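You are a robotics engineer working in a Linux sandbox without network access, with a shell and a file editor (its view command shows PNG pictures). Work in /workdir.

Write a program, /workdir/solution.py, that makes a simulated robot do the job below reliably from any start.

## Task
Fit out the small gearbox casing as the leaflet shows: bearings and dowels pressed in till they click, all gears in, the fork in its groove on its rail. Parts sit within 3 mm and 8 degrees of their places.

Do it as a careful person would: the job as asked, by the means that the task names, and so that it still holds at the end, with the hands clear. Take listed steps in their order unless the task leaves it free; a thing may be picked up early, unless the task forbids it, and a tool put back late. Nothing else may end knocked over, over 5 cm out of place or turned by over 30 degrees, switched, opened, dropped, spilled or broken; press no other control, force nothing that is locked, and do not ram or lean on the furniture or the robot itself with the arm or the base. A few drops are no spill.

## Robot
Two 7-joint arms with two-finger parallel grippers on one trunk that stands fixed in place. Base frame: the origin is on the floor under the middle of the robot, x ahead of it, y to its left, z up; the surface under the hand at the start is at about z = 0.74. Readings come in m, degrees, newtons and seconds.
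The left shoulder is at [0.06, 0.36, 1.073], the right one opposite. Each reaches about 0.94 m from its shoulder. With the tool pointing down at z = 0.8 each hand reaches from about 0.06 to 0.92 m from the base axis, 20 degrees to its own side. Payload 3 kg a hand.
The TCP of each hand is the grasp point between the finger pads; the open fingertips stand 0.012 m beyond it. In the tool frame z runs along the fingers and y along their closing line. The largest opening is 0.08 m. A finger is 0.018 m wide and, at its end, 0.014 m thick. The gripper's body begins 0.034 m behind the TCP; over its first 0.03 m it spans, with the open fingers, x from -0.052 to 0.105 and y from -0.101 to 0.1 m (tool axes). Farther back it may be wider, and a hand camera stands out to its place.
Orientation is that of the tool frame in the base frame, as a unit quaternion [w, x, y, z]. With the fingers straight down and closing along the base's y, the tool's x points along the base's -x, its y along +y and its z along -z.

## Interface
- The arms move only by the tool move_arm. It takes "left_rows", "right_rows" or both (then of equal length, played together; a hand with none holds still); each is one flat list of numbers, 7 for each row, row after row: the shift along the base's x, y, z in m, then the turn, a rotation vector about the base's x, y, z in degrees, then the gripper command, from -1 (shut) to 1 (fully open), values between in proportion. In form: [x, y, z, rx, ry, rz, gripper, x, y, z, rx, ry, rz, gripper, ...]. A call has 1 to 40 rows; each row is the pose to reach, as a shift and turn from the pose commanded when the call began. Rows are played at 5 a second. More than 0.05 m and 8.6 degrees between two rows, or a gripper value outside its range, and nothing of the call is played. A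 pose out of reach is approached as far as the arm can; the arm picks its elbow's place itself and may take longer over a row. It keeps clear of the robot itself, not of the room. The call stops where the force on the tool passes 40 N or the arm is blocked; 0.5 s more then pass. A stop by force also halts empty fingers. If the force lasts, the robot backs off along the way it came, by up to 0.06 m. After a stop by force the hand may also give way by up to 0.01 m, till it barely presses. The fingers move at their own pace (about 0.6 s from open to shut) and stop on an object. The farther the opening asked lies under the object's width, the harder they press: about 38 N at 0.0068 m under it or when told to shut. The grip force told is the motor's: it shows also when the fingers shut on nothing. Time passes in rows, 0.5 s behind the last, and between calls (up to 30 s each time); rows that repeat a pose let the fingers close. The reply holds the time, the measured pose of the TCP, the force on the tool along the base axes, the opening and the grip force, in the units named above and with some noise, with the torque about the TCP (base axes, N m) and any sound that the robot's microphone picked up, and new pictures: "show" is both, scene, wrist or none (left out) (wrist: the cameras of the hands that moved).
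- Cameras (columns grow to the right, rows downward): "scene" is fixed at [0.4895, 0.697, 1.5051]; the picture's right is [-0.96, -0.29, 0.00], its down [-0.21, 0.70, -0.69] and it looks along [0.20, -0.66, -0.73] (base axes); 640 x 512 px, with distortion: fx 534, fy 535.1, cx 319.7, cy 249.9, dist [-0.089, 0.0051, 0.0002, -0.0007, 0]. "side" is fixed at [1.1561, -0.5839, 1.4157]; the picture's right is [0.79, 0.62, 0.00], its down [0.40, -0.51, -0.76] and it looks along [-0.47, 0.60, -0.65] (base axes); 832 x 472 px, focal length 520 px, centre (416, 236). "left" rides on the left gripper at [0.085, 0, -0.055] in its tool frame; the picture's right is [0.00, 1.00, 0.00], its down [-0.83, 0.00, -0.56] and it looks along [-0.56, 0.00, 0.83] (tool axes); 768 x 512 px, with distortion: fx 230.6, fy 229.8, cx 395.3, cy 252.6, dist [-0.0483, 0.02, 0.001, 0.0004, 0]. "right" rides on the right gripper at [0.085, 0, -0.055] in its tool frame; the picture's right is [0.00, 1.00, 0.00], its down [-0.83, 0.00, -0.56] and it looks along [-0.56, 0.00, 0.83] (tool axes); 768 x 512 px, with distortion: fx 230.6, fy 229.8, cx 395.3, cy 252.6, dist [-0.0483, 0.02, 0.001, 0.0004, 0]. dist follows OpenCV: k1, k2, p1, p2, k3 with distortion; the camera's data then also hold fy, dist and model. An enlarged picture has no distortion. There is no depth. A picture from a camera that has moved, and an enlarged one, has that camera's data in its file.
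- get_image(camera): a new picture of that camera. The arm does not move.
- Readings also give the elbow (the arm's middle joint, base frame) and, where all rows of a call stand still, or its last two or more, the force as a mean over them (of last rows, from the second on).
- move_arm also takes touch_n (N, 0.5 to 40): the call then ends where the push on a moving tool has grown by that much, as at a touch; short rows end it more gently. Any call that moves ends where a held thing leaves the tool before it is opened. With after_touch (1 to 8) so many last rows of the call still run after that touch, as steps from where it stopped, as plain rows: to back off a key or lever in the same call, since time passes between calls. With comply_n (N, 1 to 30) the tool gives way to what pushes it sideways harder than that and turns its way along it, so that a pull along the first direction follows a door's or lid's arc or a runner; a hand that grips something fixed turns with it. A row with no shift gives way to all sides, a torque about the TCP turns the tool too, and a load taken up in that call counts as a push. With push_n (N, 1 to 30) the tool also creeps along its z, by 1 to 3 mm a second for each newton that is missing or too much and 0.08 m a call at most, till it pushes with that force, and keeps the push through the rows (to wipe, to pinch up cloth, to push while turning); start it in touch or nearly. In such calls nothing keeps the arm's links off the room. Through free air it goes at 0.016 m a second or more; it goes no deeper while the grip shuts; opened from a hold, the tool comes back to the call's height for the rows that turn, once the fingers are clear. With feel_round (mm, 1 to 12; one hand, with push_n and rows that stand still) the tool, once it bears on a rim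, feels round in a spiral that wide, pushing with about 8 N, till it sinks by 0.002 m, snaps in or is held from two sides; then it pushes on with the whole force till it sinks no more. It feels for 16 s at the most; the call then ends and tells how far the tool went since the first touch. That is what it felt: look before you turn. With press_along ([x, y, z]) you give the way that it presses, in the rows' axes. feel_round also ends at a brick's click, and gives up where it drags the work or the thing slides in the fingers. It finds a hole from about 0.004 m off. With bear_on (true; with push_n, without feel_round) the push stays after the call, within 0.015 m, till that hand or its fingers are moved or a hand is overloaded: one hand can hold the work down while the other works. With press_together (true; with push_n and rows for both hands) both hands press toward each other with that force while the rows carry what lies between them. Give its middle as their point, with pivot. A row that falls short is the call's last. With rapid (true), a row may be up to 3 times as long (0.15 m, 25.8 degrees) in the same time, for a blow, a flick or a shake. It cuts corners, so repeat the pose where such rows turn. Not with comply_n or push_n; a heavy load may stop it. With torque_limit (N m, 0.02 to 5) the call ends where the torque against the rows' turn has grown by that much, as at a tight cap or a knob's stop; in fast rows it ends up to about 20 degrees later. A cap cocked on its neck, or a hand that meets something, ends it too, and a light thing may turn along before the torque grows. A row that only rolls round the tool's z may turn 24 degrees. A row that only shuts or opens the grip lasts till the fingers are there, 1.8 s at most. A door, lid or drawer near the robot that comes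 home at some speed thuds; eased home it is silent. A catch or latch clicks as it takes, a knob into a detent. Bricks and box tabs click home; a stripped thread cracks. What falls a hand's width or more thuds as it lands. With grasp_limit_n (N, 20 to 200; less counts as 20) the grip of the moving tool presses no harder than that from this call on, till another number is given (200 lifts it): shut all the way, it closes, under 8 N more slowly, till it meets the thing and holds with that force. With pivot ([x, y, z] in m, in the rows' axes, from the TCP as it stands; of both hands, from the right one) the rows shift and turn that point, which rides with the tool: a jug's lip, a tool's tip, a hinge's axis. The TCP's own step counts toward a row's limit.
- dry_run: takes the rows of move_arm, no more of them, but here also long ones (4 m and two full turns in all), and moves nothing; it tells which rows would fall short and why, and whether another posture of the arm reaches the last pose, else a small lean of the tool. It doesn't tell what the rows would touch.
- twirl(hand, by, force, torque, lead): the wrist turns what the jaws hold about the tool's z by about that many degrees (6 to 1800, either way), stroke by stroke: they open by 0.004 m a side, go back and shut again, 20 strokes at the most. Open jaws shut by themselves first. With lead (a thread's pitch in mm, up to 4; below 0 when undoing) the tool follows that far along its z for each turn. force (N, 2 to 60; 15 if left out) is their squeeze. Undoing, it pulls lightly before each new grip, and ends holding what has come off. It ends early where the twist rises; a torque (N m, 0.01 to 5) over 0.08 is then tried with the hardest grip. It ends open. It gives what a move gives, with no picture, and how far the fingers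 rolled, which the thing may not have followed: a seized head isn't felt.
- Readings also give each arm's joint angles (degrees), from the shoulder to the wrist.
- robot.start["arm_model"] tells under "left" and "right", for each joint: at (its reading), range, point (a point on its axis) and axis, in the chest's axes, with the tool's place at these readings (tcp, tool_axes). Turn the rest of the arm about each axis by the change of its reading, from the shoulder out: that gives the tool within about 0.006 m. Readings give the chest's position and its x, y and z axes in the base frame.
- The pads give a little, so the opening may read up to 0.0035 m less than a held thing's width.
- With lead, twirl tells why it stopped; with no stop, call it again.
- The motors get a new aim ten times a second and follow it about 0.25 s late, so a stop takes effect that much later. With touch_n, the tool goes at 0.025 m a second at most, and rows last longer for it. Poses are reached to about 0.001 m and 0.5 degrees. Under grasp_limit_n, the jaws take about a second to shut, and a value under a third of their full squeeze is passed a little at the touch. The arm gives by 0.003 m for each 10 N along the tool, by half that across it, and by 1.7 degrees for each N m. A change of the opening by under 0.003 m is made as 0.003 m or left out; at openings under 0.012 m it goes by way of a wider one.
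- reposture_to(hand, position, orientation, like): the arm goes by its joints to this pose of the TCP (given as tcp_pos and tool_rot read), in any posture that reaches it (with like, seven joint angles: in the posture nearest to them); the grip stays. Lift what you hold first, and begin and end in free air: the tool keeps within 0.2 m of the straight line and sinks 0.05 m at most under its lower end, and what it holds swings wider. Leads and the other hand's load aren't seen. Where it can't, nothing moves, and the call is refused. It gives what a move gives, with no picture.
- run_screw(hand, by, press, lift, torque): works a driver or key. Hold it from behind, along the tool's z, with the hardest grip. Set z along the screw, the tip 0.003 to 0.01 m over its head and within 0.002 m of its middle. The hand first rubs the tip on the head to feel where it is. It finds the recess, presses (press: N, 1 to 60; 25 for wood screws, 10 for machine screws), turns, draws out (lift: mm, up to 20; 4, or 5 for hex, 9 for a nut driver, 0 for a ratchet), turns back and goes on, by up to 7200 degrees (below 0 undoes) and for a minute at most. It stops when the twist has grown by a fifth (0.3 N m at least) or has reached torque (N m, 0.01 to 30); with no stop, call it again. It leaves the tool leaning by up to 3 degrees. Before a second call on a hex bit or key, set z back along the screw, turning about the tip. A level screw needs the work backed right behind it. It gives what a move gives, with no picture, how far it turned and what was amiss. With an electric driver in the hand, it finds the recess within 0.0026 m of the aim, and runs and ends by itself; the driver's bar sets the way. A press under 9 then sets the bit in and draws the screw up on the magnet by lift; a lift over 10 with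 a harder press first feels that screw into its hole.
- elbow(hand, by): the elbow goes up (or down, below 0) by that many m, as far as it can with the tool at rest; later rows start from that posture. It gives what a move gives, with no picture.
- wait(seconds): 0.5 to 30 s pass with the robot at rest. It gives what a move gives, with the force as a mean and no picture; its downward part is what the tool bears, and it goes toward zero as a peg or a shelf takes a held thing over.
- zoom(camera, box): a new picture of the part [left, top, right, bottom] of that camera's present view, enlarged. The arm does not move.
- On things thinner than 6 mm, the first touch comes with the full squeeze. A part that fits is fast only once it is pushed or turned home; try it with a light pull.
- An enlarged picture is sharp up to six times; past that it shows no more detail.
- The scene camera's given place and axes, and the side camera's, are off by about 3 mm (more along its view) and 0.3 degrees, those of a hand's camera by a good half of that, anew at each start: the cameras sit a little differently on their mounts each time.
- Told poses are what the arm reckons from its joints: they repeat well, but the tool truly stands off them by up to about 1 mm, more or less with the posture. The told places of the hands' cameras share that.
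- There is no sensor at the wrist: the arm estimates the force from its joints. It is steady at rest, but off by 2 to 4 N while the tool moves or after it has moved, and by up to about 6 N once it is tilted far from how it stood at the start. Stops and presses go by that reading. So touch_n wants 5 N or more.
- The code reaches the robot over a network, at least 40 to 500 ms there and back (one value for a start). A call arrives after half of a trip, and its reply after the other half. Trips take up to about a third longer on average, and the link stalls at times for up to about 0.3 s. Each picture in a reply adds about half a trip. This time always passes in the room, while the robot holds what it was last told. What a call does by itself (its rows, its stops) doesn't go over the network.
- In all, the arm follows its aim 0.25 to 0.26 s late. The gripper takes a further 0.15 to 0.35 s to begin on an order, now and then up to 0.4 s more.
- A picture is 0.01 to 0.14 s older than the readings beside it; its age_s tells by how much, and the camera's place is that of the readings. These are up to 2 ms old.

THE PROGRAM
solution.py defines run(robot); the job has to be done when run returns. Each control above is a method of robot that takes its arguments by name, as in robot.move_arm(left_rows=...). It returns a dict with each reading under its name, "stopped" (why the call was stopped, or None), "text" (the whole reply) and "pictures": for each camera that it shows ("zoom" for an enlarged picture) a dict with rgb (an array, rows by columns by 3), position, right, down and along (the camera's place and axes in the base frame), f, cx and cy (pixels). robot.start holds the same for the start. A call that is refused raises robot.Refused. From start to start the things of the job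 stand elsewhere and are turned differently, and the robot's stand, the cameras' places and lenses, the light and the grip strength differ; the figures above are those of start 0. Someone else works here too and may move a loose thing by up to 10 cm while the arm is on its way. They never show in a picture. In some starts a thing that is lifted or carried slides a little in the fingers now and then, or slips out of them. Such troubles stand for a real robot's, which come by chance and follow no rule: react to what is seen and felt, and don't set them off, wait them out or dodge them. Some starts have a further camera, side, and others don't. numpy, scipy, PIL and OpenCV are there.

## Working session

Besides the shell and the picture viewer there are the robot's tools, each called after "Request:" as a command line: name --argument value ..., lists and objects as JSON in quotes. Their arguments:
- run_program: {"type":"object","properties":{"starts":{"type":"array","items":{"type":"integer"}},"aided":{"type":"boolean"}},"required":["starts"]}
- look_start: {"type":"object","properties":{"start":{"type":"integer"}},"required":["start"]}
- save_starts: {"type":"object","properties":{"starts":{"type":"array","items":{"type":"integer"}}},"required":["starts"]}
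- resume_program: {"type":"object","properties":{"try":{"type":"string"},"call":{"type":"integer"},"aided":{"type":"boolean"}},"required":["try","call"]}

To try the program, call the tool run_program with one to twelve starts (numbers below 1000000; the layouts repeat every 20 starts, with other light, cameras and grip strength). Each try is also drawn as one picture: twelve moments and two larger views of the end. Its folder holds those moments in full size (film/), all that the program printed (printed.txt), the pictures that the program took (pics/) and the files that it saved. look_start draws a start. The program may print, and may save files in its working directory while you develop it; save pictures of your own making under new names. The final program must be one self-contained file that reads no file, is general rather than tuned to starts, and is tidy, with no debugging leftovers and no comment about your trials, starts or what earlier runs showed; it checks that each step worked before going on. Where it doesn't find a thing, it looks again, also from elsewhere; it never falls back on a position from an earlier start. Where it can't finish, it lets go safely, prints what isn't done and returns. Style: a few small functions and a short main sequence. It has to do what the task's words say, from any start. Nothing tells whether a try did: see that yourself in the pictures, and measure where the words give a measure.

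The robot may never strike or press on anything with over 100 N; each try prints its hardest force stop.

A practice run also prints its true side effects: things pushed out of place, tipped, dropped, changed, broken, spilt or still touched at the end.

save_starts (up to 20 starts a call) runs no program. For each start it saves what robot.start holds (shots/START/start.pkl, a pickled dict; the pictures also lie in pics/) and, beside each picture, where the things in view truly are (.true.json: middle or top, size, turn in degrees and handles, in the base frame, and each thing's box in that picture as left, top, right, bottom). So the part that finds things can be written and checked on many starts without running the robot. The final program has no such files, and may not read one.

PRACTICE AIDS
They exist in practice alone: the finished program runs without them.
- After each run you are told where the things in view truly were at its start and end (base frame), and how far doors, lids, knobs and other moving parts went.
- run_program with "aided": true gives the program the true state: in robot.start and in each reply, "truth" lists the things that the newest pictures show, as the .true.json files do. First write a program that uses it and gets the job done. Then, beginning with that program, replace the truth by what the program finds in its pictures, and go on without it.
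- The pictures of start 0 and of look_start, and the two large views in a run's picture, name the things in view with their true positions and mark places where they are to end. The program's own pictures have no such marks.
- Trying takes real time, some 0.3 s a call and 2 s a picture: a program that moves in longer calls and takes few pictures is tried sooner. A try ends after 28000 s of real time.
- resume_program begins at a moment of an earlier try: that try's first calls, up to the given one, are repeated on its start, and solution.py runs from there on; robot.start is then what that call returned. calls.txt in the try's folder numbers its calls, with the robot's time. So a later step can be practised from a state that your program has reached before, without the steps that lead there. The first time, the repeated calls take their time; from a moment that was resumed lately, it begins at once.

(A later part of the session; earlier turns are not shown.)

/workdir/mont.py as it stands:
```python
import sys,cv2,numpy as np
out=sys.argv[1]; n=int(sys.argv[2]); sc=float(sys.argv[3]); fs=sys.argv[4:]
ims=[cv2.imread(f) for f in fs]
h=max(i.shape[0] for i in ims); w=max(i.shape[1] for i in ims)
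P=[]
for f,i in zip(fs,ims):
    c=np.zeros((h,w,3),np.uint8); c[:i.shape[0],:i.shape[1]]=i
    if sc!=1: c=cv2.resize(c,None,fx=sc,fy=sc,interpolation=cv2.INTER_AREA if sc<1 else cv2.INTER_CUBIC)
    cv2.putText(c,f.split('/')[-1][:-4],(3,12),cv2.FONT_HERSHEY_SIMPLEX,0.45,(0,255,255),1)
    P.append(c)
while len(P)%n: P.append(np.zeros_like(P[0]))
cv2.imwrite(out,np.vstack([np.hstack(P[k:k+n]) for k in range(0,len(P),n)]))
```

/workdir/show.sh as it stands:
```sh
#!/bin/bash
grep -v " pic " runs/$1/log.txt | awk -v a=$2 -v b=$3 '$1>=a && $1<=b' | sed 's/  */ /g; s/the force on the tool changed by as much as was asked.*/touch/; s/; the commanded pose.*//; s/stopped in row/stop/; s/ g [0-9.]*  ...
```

```bash
cd /workdir && python mont.py m1.png 2 1.0 runs/024_start116/d064_seen.jpg runs/024_start116/d065_close.jpg runs/024_start116/d079_close.jpg runs/024_start116/d081_close.jpg; grep "calib" runs/024_start116/log.txt; grep -h "part est" runs/024_start116/log.txt | sed 's/  */ /g' | cut -c1-120; for d in runs/02[0-4]_*; do grep -H -B8 "fingers met something on the way" $d/log.txt | grep "part est\|touch_n" | sed 's/  */ /g' | cut -c1-170 | head -3; done
```

```text
    0 calib left (0.60 -1.35 -2.11) (0.84 0.83)
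    0 calib right (-2.11 -0.63 0.32) (0.65 0.75)
 58 part est (491.6 -84.4 757.7) tilt 0.00 low 1.99 est-true (-0.43 -0.36 -0.28) true tilt 0.00
 103 part est (499.2 -238.3 757.7) tilt 0.00 low 2.41 est-true (-0.81 1.70 0.65) true tilt 0.00
 140 part est (582.7 -256.2 757.2) tilt 0.00 low 1.10 est-true (-0.29 1.84 0.17) true tilt 0.00
 180 part est (506.1 40.5 757.2) tilt 0.00 low 1.11 est-true (-0.95 1.53 0.23) true tilt 0.00
 210 part est (535.0 204.3 788.5) tilt 0.00 low -19.72 est-true (-0.02 -0.71 -0.52) true tilt 0.00
 242 part est (697.8 132.1 789.5) tilt 6.26 low -19.12 est-true (-1.25 -0.95 -1.49) true tilt 5.00
 280 part est (674.6 -217.9 758.8) tilt 0.00 low 1.50 est-true (-0.37 2.11 0.76) true tilt 0.00
 320 part est (602.0 309.4 788.9) tilt 0.00 low -1.13 est-true (0.02 -0.56 -1.08) true tilt 0.00
 356 part est (572.7 -387.5 753.8) tilt 0.00 low 1.70 est-true (0.74 1.48 -0.17) true tilt 1.00
 369 part est (572.9 -387.5 753.9) tilt 0.00 low 1.80 est-true (-0.12 1.46 -0.07) true tilt 1.00
 383 part est (573.1 -387.6 755.2) tilt 0.00 low 3.06 est-true (0.13 1.43 1.19) true tilt 1.00
 397 part est (573.9 -387.5 754.1) tilt 0.00 low 1.92 est-true (-0.13 1.46 0.05) true tilt 1.00
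 409 part est (574.1 -387.7 754.5) tilt 0.00 low 2.34 est-true (0.10 2.33 0.47) true tilt 1.00
 422 part est (574.7 -387.7 754.0) tilt 0.00 low 1.87 est-true (-0.30 2.30 -0.00) true tilt 1.00
 436 part est (575.1 -387.8 753.9) tilt 0.00 low 1.80 est-true (0.07 2.24 -0.06) true tilt 1.00
 450 part est (575.4 -387.8 754.1) tilt 0.00 low 1.99 est-true (0.40 2.23 0.12) true tilt 1.00
 463 part est (575.7 -387.8 754.3) tilt 0.00 low 2.15 est-true (-0.25 2.18 0.28) true tilt 1.00
 506 part est (528.9 116.9 796.9) tilt 0.00 low -20.00 est-true (-1.11 1.92 -0.09) true tilt 0.00
 558 part est (509.1 -274.5 756.5) tilt 90.00 low 0.06 est-true (0.10 0.54 -0.54) true tilt 90.00
 599 part est (568.8 -149.6 801.1) tilt 0.00 low 40.64 est-true (-0.24 -0.61 -0.92) true tilt 0.00
 652 part est (590.0 -305.8 756.9) tilt 90.00 low 0.21 est-true (-0.03 2.16 -0.12) true tilt 90.00
runs/021_start93/log.txt- 368 part est (718.5 -336.5 753.5) tilt 0.00 low -0.11 est-true (-2.48 -0.54 -0.50) true tilt 1.00
runs/021_start93/log.txt- 372 mv r 6 touch_n at (738.6 -341.4 768.6) err (0.69 0.01 3.65) 0.00 F (-1.20 -0.50 5.9) w 26.60 g 0.00 q [22,51,-23,93,27,42,-30] 
runs/024_start105/log.txt- 454 part est (605.0 -286.5 754.9) tilt 0.00 low 1.32 est-true (0.01 -0.50 0.85) true tilt 1.00
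runs/024_start105/log.txt- 459 mv r 6 touch_n at (589.2 -297.4 769.6) err (0.90 0.11 4.70) 0.00 F (1.00 0.70 1.50) w 27.30 g 0.10 q [8,30,-2,129,2,21,2] stopped in row 6 
runs/024_start105/log.txt- 460 mv r 3 touch_n at (589.2 -297.3 769.2) err (0.90 0.21 4.30) 0.00 F (-0.90 -0.50 11.0) w 27.10 g 0.00 q [8,30,-1,129,2,21,2] 
runs/024_start116/log.txt- 356 part est (572.7 -387.5 753.8) tilt 0.00 low 1.70 est-true (0.74 1.48 -0.17) true tilt 1.00
runs/024_start116/log.txt- 361 mv r 6 touch_n at (558.0 -400.3 769.2) err (0.51 0.11 5.4) 0.00 F (-2.20 -1.20 2.60) w 27.20 g 0.10 q [-11,27,5,136,-7,18,-10] stopped in r
runs/024_start116/log.txt- 363 mv r 3 touch_n at (557.8 -400.6 769.1) err (0.31 -0.19 5.3) 0.00 F (-2.20 -0.90 2.60) w 27.20 g 0.10 q [-11,27,6,136,-7,17,-10] stopped in 
```

View /workdir/m1.png

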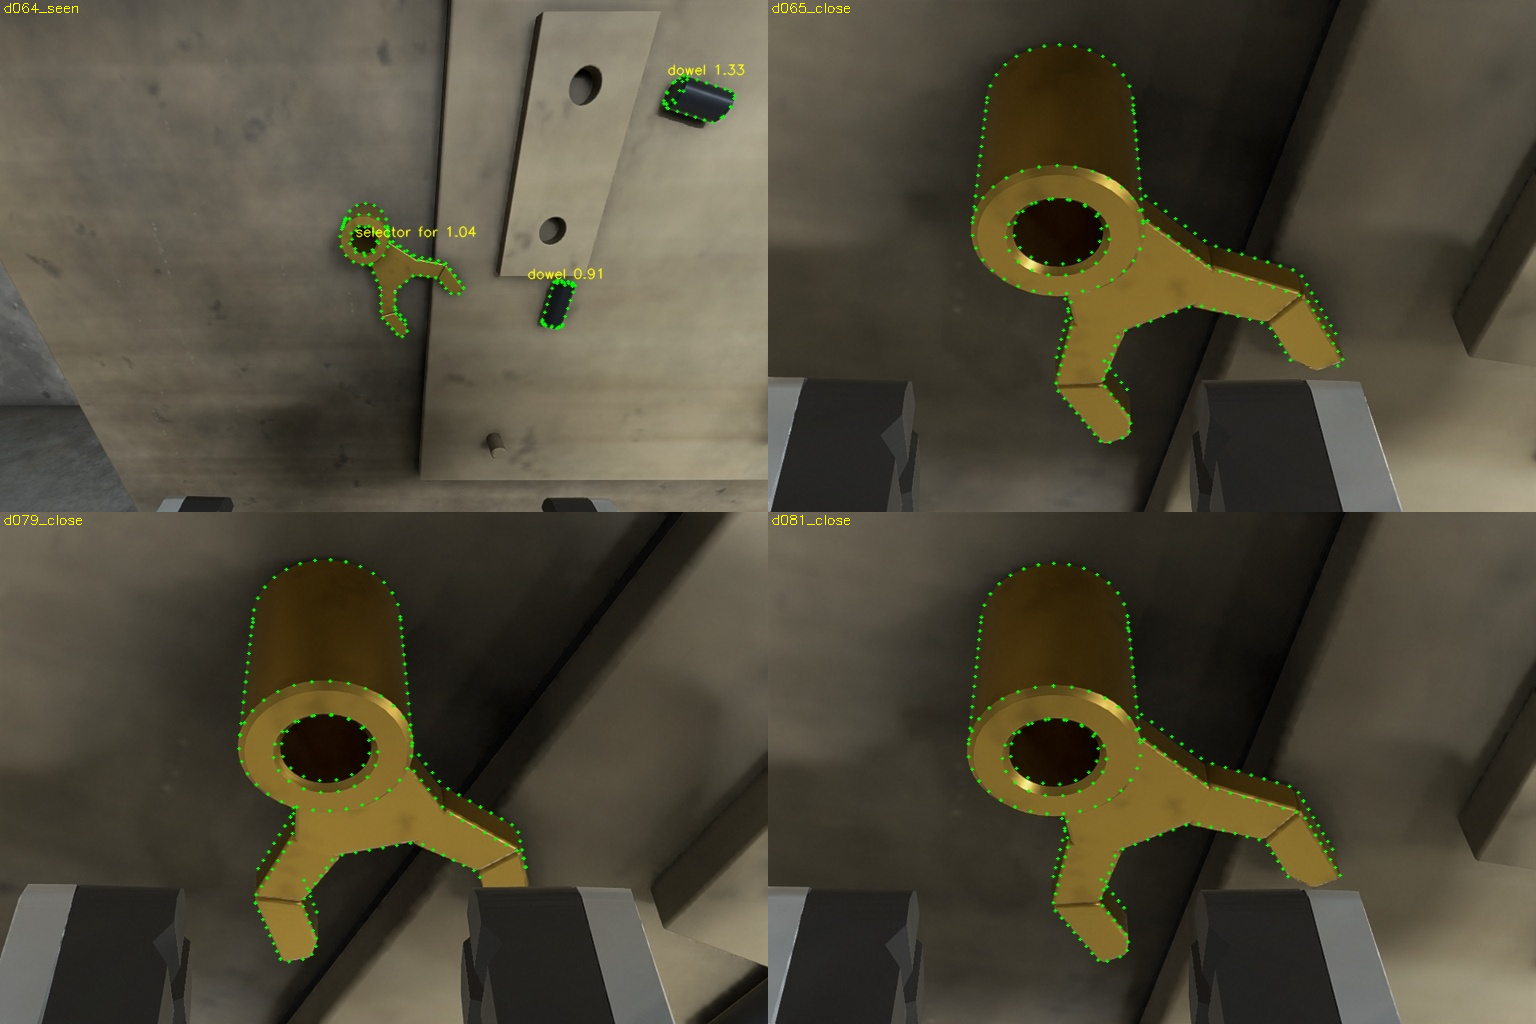

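```bash
cd /workdir && grep -B14 -A6 "steps farther" runs/024_start105/log.txt | sed 's/  */ /g' | cut -c1-330; echo; grep -B3 -A3 "steps farther" runs/024_start104/log.txt | sed 's/  */ /g' | cut -c1-400
```

```text
 517 refit (0.02 -0.05 0.08) 0.02 0.14 0.47
 517 pic d084_casing call 291
 517 replan 0.10
 520 hold 0.44 shift (1.79 0.92 0.26) rot (0.01 2.12 -0.44) w 20.40
 520 hand est (624.8 -39.1 876.2) tilt 0.00 low 102.74 est-true (0.81 1.93 -1.78) true tilt 0.00
 520 pic d085_hand call 293
 520 refit (0.08 0.00 -0.30) -0.00 0.19 0.42
 520 pic d086_casing call 294
 527 mv r 8 touch_n at (624.5 -65.6 856.0) err (0.09 0.41 -0.58) 0.00 F (-0.10 1.50 -1.40) w 20.40 g 38.30 q [4,34,24,108,-15,41,-77] 
 527 hold 0.34 shift (-0.40 4.08 5.7) rot (0.34 24.4 0.22) w 20.40
 527 hand est (626.6 -42.6 830.5) tilt 0.00 low 49.59 est-true (3.61 0.39 -15.5) true tilt 3.00
 527 pic d087_hand call 297
 527 refit (-0.02 0.16 0.19) 0.02 0.16 0.37
 527 pic d088_casing call 298
 527 !! row 5 steps farther than a row can; nothing moved
 539 mv r 15 touch_n at (588.8 -297.7 764.7) err (0.32 -0.62 0.12) 0.00 F (0.30 1.30 -0.20) w 20.40 g 37.90 q [-4,31,9,128,-12,22,-48] 
 542 ===== selector fork
 544 seen selector fork 0.88 (-25.3 -342.5 19.1) t1; dowel 1.12 (-15.9 -281.8 13.6) t90; dowel 0.75 (-79.0 -242.4 15.9) t92
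 544 pic d089_seen call 305
 544 plan 1.4 r pick(y10 t1) place(y60 t0) -> selector fork contact 13.0
 548 close wide 0.81

 529 plan 3.2 r pick(y18 t5) place(y180 t85) -> near dowel contact 12.0
 534 mv r 6 touch_n at (491.5 -404.4 753.1) err (0.21 0.42 -0.16) 0.00 F (-1.00 0.70 1.10) w 15.90 g 0.10 q [-1,25,1,148,29,2,-48] 
 542 mv r 18 at (502.9 -214.6 960.8) err (-7.3 -136.1 25.5) 75.44 F (1.00 -2.20 -0.30) w 8.70 g 27.20 q [-67,-29,91,166,-3,-33,-72] right hand out of reach, approached as far as the arm can: row 6 (row 6: joint 6 at its end (1 is at the shoulder); short by 0.011 m and 6.0 degrees)
 542 !! row 1 steps farther than a row can; nothing moved
 554 mv r 15 touch_n at (491.5 -404.4 753.1) err (-0.09 -0.08 0.34) 0.00 F (-1.30 1.30 1.60) w 8.70 g 27.00 q [-12,25,5,149,-1,2,-24] 
 556 ===== near dowel
 557 untwisted left (-17.7 -40.0 -0.70 162.7 -0.60 57.2 -17.8)
```

```bash
cd /workdir && ./show.sh 024_start105 448 528 230; python mont.py m1.png 2 0.9 runs/024_start105/d08[1357]_hand.jpg; ls runs/024_start105/d08*
```

```text
 451 seen selector fork 0.96 (-23.0 -344.6 18.5) t1; dowel 1.12 (-14.6 -282.2 14.9) t91; dowel 0.81 (-77.3 -242.5 16.1) t89
 451 plan 1.4 r pick(y4 t1) place(y60 t0) -> selector fork contact 12.5
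 454 close wide 0.82
 454 close selector fork 0.82 (-0.15 0.37 1.49) 1.56
 454 part est (605.0 -286.5 754.9) tilt 0.00 low 1.32 est-true (0.01 -0.50 0.85) true tilt 1.00
 454 plan 1.3 r pick(y3 t0) place(y60 t0) -> selector fork contact 14.5
 459 mv r 6 touch_n at (589.2 -297.4 769.6) err (0.90 0.11 4.70) 0.00 F (1.00 0.70 1.50) w 27.30 stop 6 (right hand): touch
 460 mv r 3 touch_n at (589.2 -297.3 769.2) err (0.90 0.21 4.30) 0.00 F (-0.90 -0.50 11.0) w 27.10 
 460 !! the fingers met something on the way down
 461 mv r 4 at (588.6 -297.8 806.5) err (-0.60 -0.50 -4.70) 0.00 F (-0.20 1.70 0.30) w 27.30 
 461 ===== selector fork
 463 seen selector fork 0.88 (-22.6 -344.6 18.9) t1; dowel 1.04 (-14.2 -281.8 13.8) t91; dowel 0.71 (-77.2 -242.3 15.5) t91
 463 plan 1.5 r pick(y19 t1) place(y75 t0) -> selector fork contact 13.0
 466 close wide 0.83
 466 close selector fork 0.83 (0.05 0.27 0.89) 1.42
 466 part est (605.5 -286.7 754.7) tilt 0.00 low 1.17 est-true (-0.45 -0.66 0.70) true tilt 1.00
 466 plan 1.4 r pick(y63 t0) place(y120 t0) -> selector fork contact 15.0
 471 mv r 6 touch_n at (588.8 -297.7 764.7) err (0.64 0.01 -0.11) 0.00 F (0.50 0.20 0.10) w 27.40 
 477 hold 0.78 shift (0.57 0.04 0.67) rot (0.01 0.07 -2.40) w 20.60
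 477 hand est (625.7 -41.4 879.2) tilt 0.00 low 105.88 est-true (4.74 -1.42 1.21) true tilt 0.00
 477 refit (1.48 0.36 -0.41) 0.06 0.14 0.42
 483 mv r 8 touch_n at (626.4 -61.5 852.0) err (0.15 0.23 0.20) 0.00 F (0.10 1.20 -0.80) w 20.60 
 483 hold 0.82 shift (0.19 -0.05 -0.03) rot (-0.08 -0.38 -0.61) w 20.60
 483 hand est (625.8 -40.7 843.1) tilt 0.00 low 70.08 est-true (4.80 -0.67 1.05) true tilt 0.00
 483 refit (-0.31 -0.12 0.07) -0.05 0.15 0.44
 488 mv r 4 touch_n at (626.2 -61.7 836.6) err (0.14 0.03 -0.17) 0.00 F (-0.50 1.30 -0.40) w 20.60 
 491 mv r 18 touch_n at (626.5 -54.2 836.1) err (0.32 -13.5 -0.47) 0.00 F (1.00 -0.80 0.00) w 20.60 stop 10 (right hand): touch
 492 mv r 18 touch_n at (626.6 -54.1 836.1) err (0.42 -20.4 -0.47) 0.00 F (1.00 -0.50 0.60) w 20.60 stop 5 (right hand): touch
 494 !! again: the fork did not go into its groove
 496 hold 0.82 shift (-0.05 -0.01 -0.05) rot (-0.04 0.48 -0.66) w 20.60
 496 hand est (625.6 -41.2 877.9) tilt 0.00 low 104.96 est-true (4.63 -1.18 0.87) true tilt 1.00
 496 refit (0.27 -0.34 -0.11) 0.04 0.14 0.48
 502 mv r 8 touch_n at (626.4 -62.1 852.1) err (0.49 -0.22 0.52) 0.00 F (0.60 1.20 1.00) w 20.60 
 502 hold 0.80 shift (0.20 0.05 -0.08) rot (0.02 -0.11 -0.01) w 20.60
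 502 hand est (626.4 -41.6 843.0) tilt 0.00 low 70.12 est-true (4.45 -0.59 1.03) true tilt 0.00
 502 refit (-0.09 0.30 0.14) -0.05 0.17 0.43
 508 mv r 4 touch_n at (626.3 -62.1 835.9) err (-0.22 0.28 -0.14) 0.00 F (0.70 1.60 -0.70) w 20.60 
 510 mv r 18 touch_n at (626.7 -54.3 835.8) err (0.36 -13.2 -0.04) 0.00 F (0.40 -0.80 -0.10) w 20.40 stop 10 (right hand): touch
 512 mv r 18 touch_n at (626.5 -54.2 835.9) err (0.16 -20.1 0.06) 0.00 F (0.30 -0.50 0.00) w 20.40 stop 4 (right hand): touch
 513 !! again: the fork did not go into its groove
 517 hold 0.61 shift (0.01 0.20 -0.20) rot (0.17 0.85 10.8) w 20.40
 517 hand est (621.3 -40.8 877.8) tilt 0.00 low 104.79 est-true (1.34 -0.78 0.75) true tilt 1.00
 517 refit (0.02 -0.05 0.08) 0.02 0.14 0.47
 517 replan 0.10
 520 hold 0.44 shift (1.79 0.92 0.26) rot (0.01 2.12 -0.44) w 20.40
 520 hand est (624.8 -39.1 876.2) tilt 0.00 low 102.74 est-true (0.81 1.93 -1.78) true tilt 0.00
 520 refit (0.08 0.00 -0.30) -0.00 0.19 0.42
 527 mv r 8 touch_n at (624.5 -65.6 856.0) err (0.09 0.41 -0.58) 0.00 F (-0.10 1.50 -1.40) w 20.40 
 527 hold 0.34 shift (-0.40 4.08 5.7) rot (0.34 24.4 0.22) w 20.40
 527 hand est (626.6 -42.6 830.5) tilt 0.00 low 49.59 est-true (3.61 0.39 -15.5) true tilt 3.00
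 527 refit (-0.02 0.16 0.19) 0.02 0.16 0.37
 527 !! row 5 steps farther than a row can; nothing moved
runs/024_start105/d080_casing.jpg
runs/024_start105/d081_hand.jpg
runs/024_start105/d082_casing.jpg
runs/024_start105/d083_hand.jpg
runs/024_start105/d084_casing.jpg
runs/024_start105/d085_hand.jpg
runs/024_start105/d086_casing.jpg
runs/024_start105/d087_hand.jpg
runs/024_start105/d088_casing.jpg
runs/024_start105/d089_seen.jpg
```

View /workdir/m1.png

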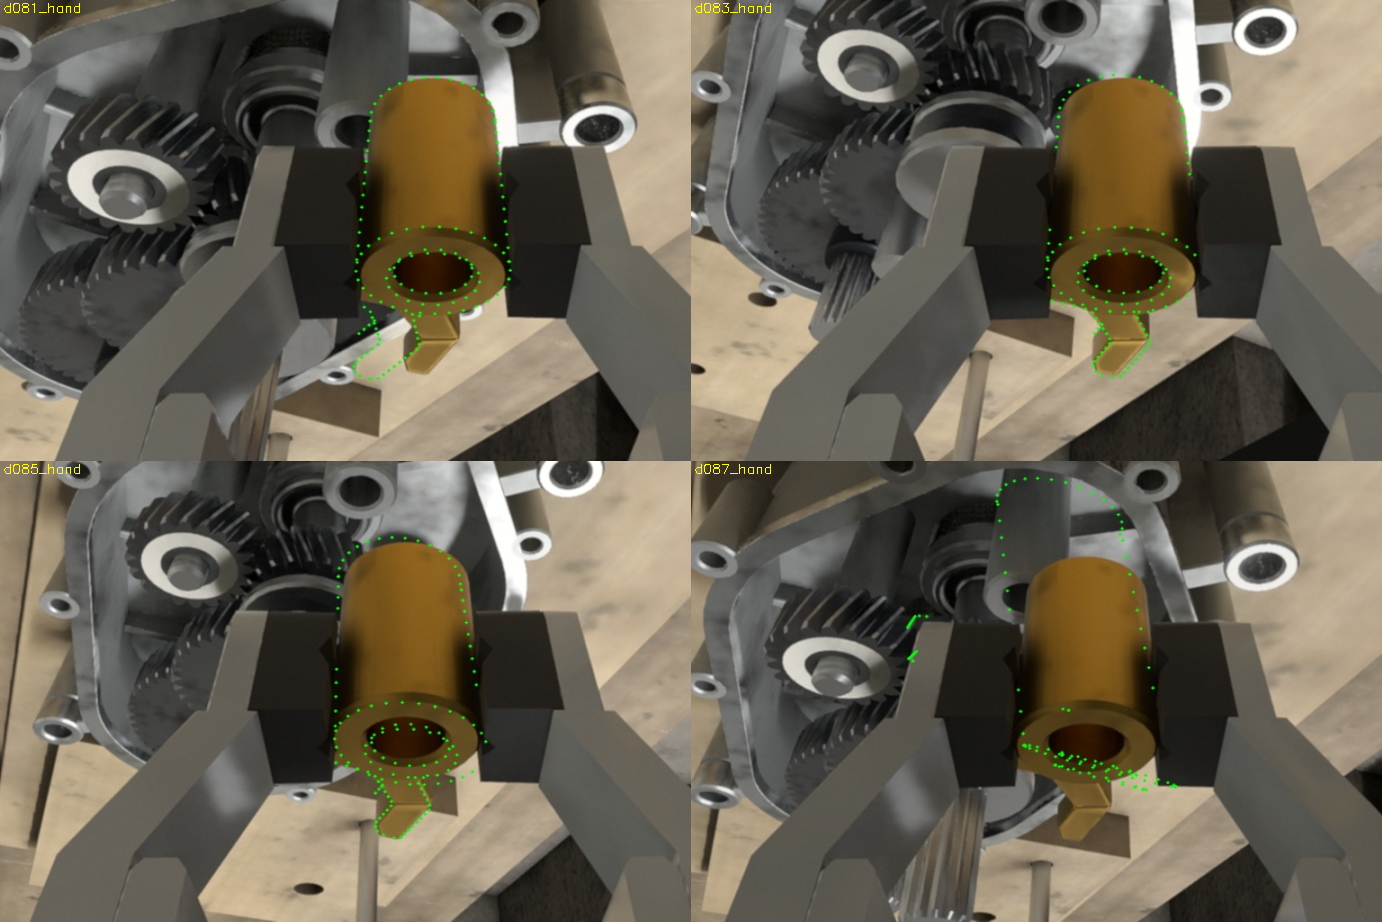

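```bash
cd /workdir && cat ed.py t4.py x3.py && grep -h " hold " runs/02[0-4]_*/log.txt | awk '{print int($3*10)/10}' | sort -n | uniq -c; grep -n "" runs/024_start100/calls.txt | sed -n 88,100p | cut -c1-150
```

```text
def sub(f,old,new,n=1):
    f='src/'+f; s=open(f).read(); assert old in s,(f,old); open(f,'w').write(s.replace(old,new) if n==0 else s.replace(old,new,n))
def between(f,a,b,new):
    f='src/'+f; s=open(f).read(); i=s.index(a); j=s.index(b,i) if b else len(s); open(f,'w').write(s[:i]+new+s[j:])
import os,sys,glob,pickle,time,cv2,numpy as np
sys.path.insert(0,'/workdir'); os.chdir('/tmp'); import solution as S; os.chdir('/workdir')
from solution import *
S.note=lambda *a: print('   ',*map(S.fmt,a)); S.show=S.compare=lambda *a:None
def load(d,name):
    D=pickle.load(open(d+'/data.pkl','rb')); e=D[name]; P=dict(e['P'])
    P['rgb']=cv2.imread(sorted(glob.glob(d+'/pics/*_zoom.png'))[e['z']-1])[:,:,::-1].copy(); v=View(P); v.eye=e['eye']; return v,e
def bench(e,n):
    b=Bench.__new__(Bench); b.casing=Pose(*e['casing']); b.loose,b.filled,b.drops,b.doubted,b.lost=[],JOB[:n],[],[],None; return b
class A: pass
def arm(v,e):
    a=A(); a.pose=v.tool; a.width=min(e['width']); a.look=lambda *x,**k:v; a.plan=None; return a
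if __name__=='__main__':
    d='runs/019_start54'
    v0,e0=load(d,'d029_seen'); b=bench(e0,3); P=[p for p in b.parts_in(v0,v0.ground_point((384,256),760),140) if p.kind is MAGNET]
    print([(p.score,p.pose.tilt) for p in P])
    v,e=load(d,'d030_close'); p=Part(MAGNET,Pose(*e['pose']).shifted((0.35,-0.25,2.96))); b.loose=[p]; t=time.time()
    a=arm(v,e); a.width=28; b.look_close(a,p,[v0]); print(p.pose.tilt,b.casing.inv()(p.middle),time.time()-t)
    for name in 'd105_seen d107_seen d110_seen d121_seen d132_seen'.split():
        v,e=load(d,name); b=bench(e,9); b.drops=[Part(RAIL,b.casing*Pose((-95,160,110)))]; b.loose=[Part(DOWEL,Pose((0,0,0)))]*2; t=time.time()
        b.loose=b.parts_in(v,v.ground_point((384,256),760),210)
        print(name,'%.1fs'%(time.time()-t),[('%.2f'%p.score,b.casing.inv()(p.middle).round(),round(p.pose.tilt)) for p in b.noted(RAIL)])
    d='runs/019_start50'
    for name in sorted(n for n in pickle.load(open(d+'/data.pkl','rb')) if 'casing' in n)[5:9]:
        v,e=load(d,name); b=bench(e,1); a=arm(v,e); t=time.time(); b.look_at_casing(a,JOB[1]); print(name,'%.1fs'%(time.time()-t),b.casing.pos.round(1))
ARM_MODEL = {'left': {'at': [7.79, -14.97, 7.98, 131.19, 2.27, 63.68, 14.53], 'range': [[-164.0, 164.0], [-99.0, 99.0], [-164.0, 164.0], [6.0, 174.0], [-164.0, 164.0], [-33.0, 179.0], [-209.0, 119.0]], 'point': [[0.06, 0.36, 0.0], [0.06, 0.36, 0.0], [-0.0209, 0.3711, 0.3053], [0.0558, 0.349, 0.3264], [0.4236, 0.2506, 0.2298], [0.4236, 0.2506, 0.2298], [0.5087, 0.2287, 0.1228]], 'axis': [[0.0, 0.0, -1.0], [0.1355, 0.9908, 0.0], [0.2559, -0.035, -0.9661], [0.267, 0.963, 0.0359], [-0.8677, 0.2241, 0.4438], [0.2502, 0.9682, 0.0004], [0.0003, -0.0005, 1.0]], 'slides': [False, False, False, False, False, False, False], 'tcp': [0.5087, 0.2287, 0.0228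], 'tool_axes': [[-1.0, -0.0007, 0.0003], [-0.0007, 1.0, 0.0005], [-0.0003, 0.0005, -1.0]]}, 'right': {'at': [12.68, 0.42, 6.17, 129.34, -0.07, 50.22, 18.85], 'range': [[-164.0, 164.0], [-99.0, 99.0], [-164.0, 164.0], [6.0, 174.0], [-164.0, 164.0], [-33.0, 179.0], [-209.0, 119.0]], 'point': [[0.06, -0.36, 0.0], [0.06, -0.36, 0.0], [0.0623, -0.3595, 0.316], [0.1403, -0.3328, 0.3154], [0.4696, -0.2202, 0.1332], [0.4696, -0.2202, 0.1332], [0.5529, -0.1917, 0.0262]], 'axis': [[0.0, 0.0, 1.0], [-0.2196, 0.9756, 0.0], [0.0072, 0.0016, 1.0], [-0.3232, 0.9463, 0.0008], [0.7273, 0.2489, -0.6396], [-0.324, 0.9461, -0.0002], [0.0004, -0.0001, -1.0]], 'slides': [False, False, False, False, False, False, False], 'tcp': [0.5529, -0.1917, -0.0738], 'tool_axes': [[-1.0, -0.0009, -0.0004], [-0.0009, 1.0, -0.0001], [0.0004, -0.0001, -1.0]]}}
def run(robot):
    robot.start.setdefault('arm_model', ARM_MODEL)
    bench = Bench(robot); watch(bench, robot)
    bench.filled = JOB[:5]
    for arm in bench.arms:
        arm.opening = 80; arm.go(arm.pose.raised(60), arm.rest)
    bench.start()
    bench.loose = [p for p in bench.loose if p.kind is not LAYSHAFT] + [Part(LAYSHAFT, bench.casing * Pose((83, 173, 12)), 0.85)]
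    print(fit_seat(bench, JOB[5]))
    finish(bench)
      1 0.3
      4 0.4
      6 0.5
      6 0.6
     38 0.7
     86 0.8
    349 0.9
    267 1
     97 1.1
     59 1.2
     19 1.3
      9 1.4
      2 1.5
88:88 152.6 s move_arm
89:89 154.1 s move_arm
90:90 156.7 s move_arm
91:91 158.1 s move_arm
92:92 159.6 s move_arm
93:93 161.7 s move_arm
94:94 161.9 s zoom
95:95 173.6 s move_arm
96:96 173.8 s zoom
97:97 175.7 s move_arm
98:98 177.2 s move_arm
99:99 178.3 s move_arm
100:100 178.6 s zoom
```

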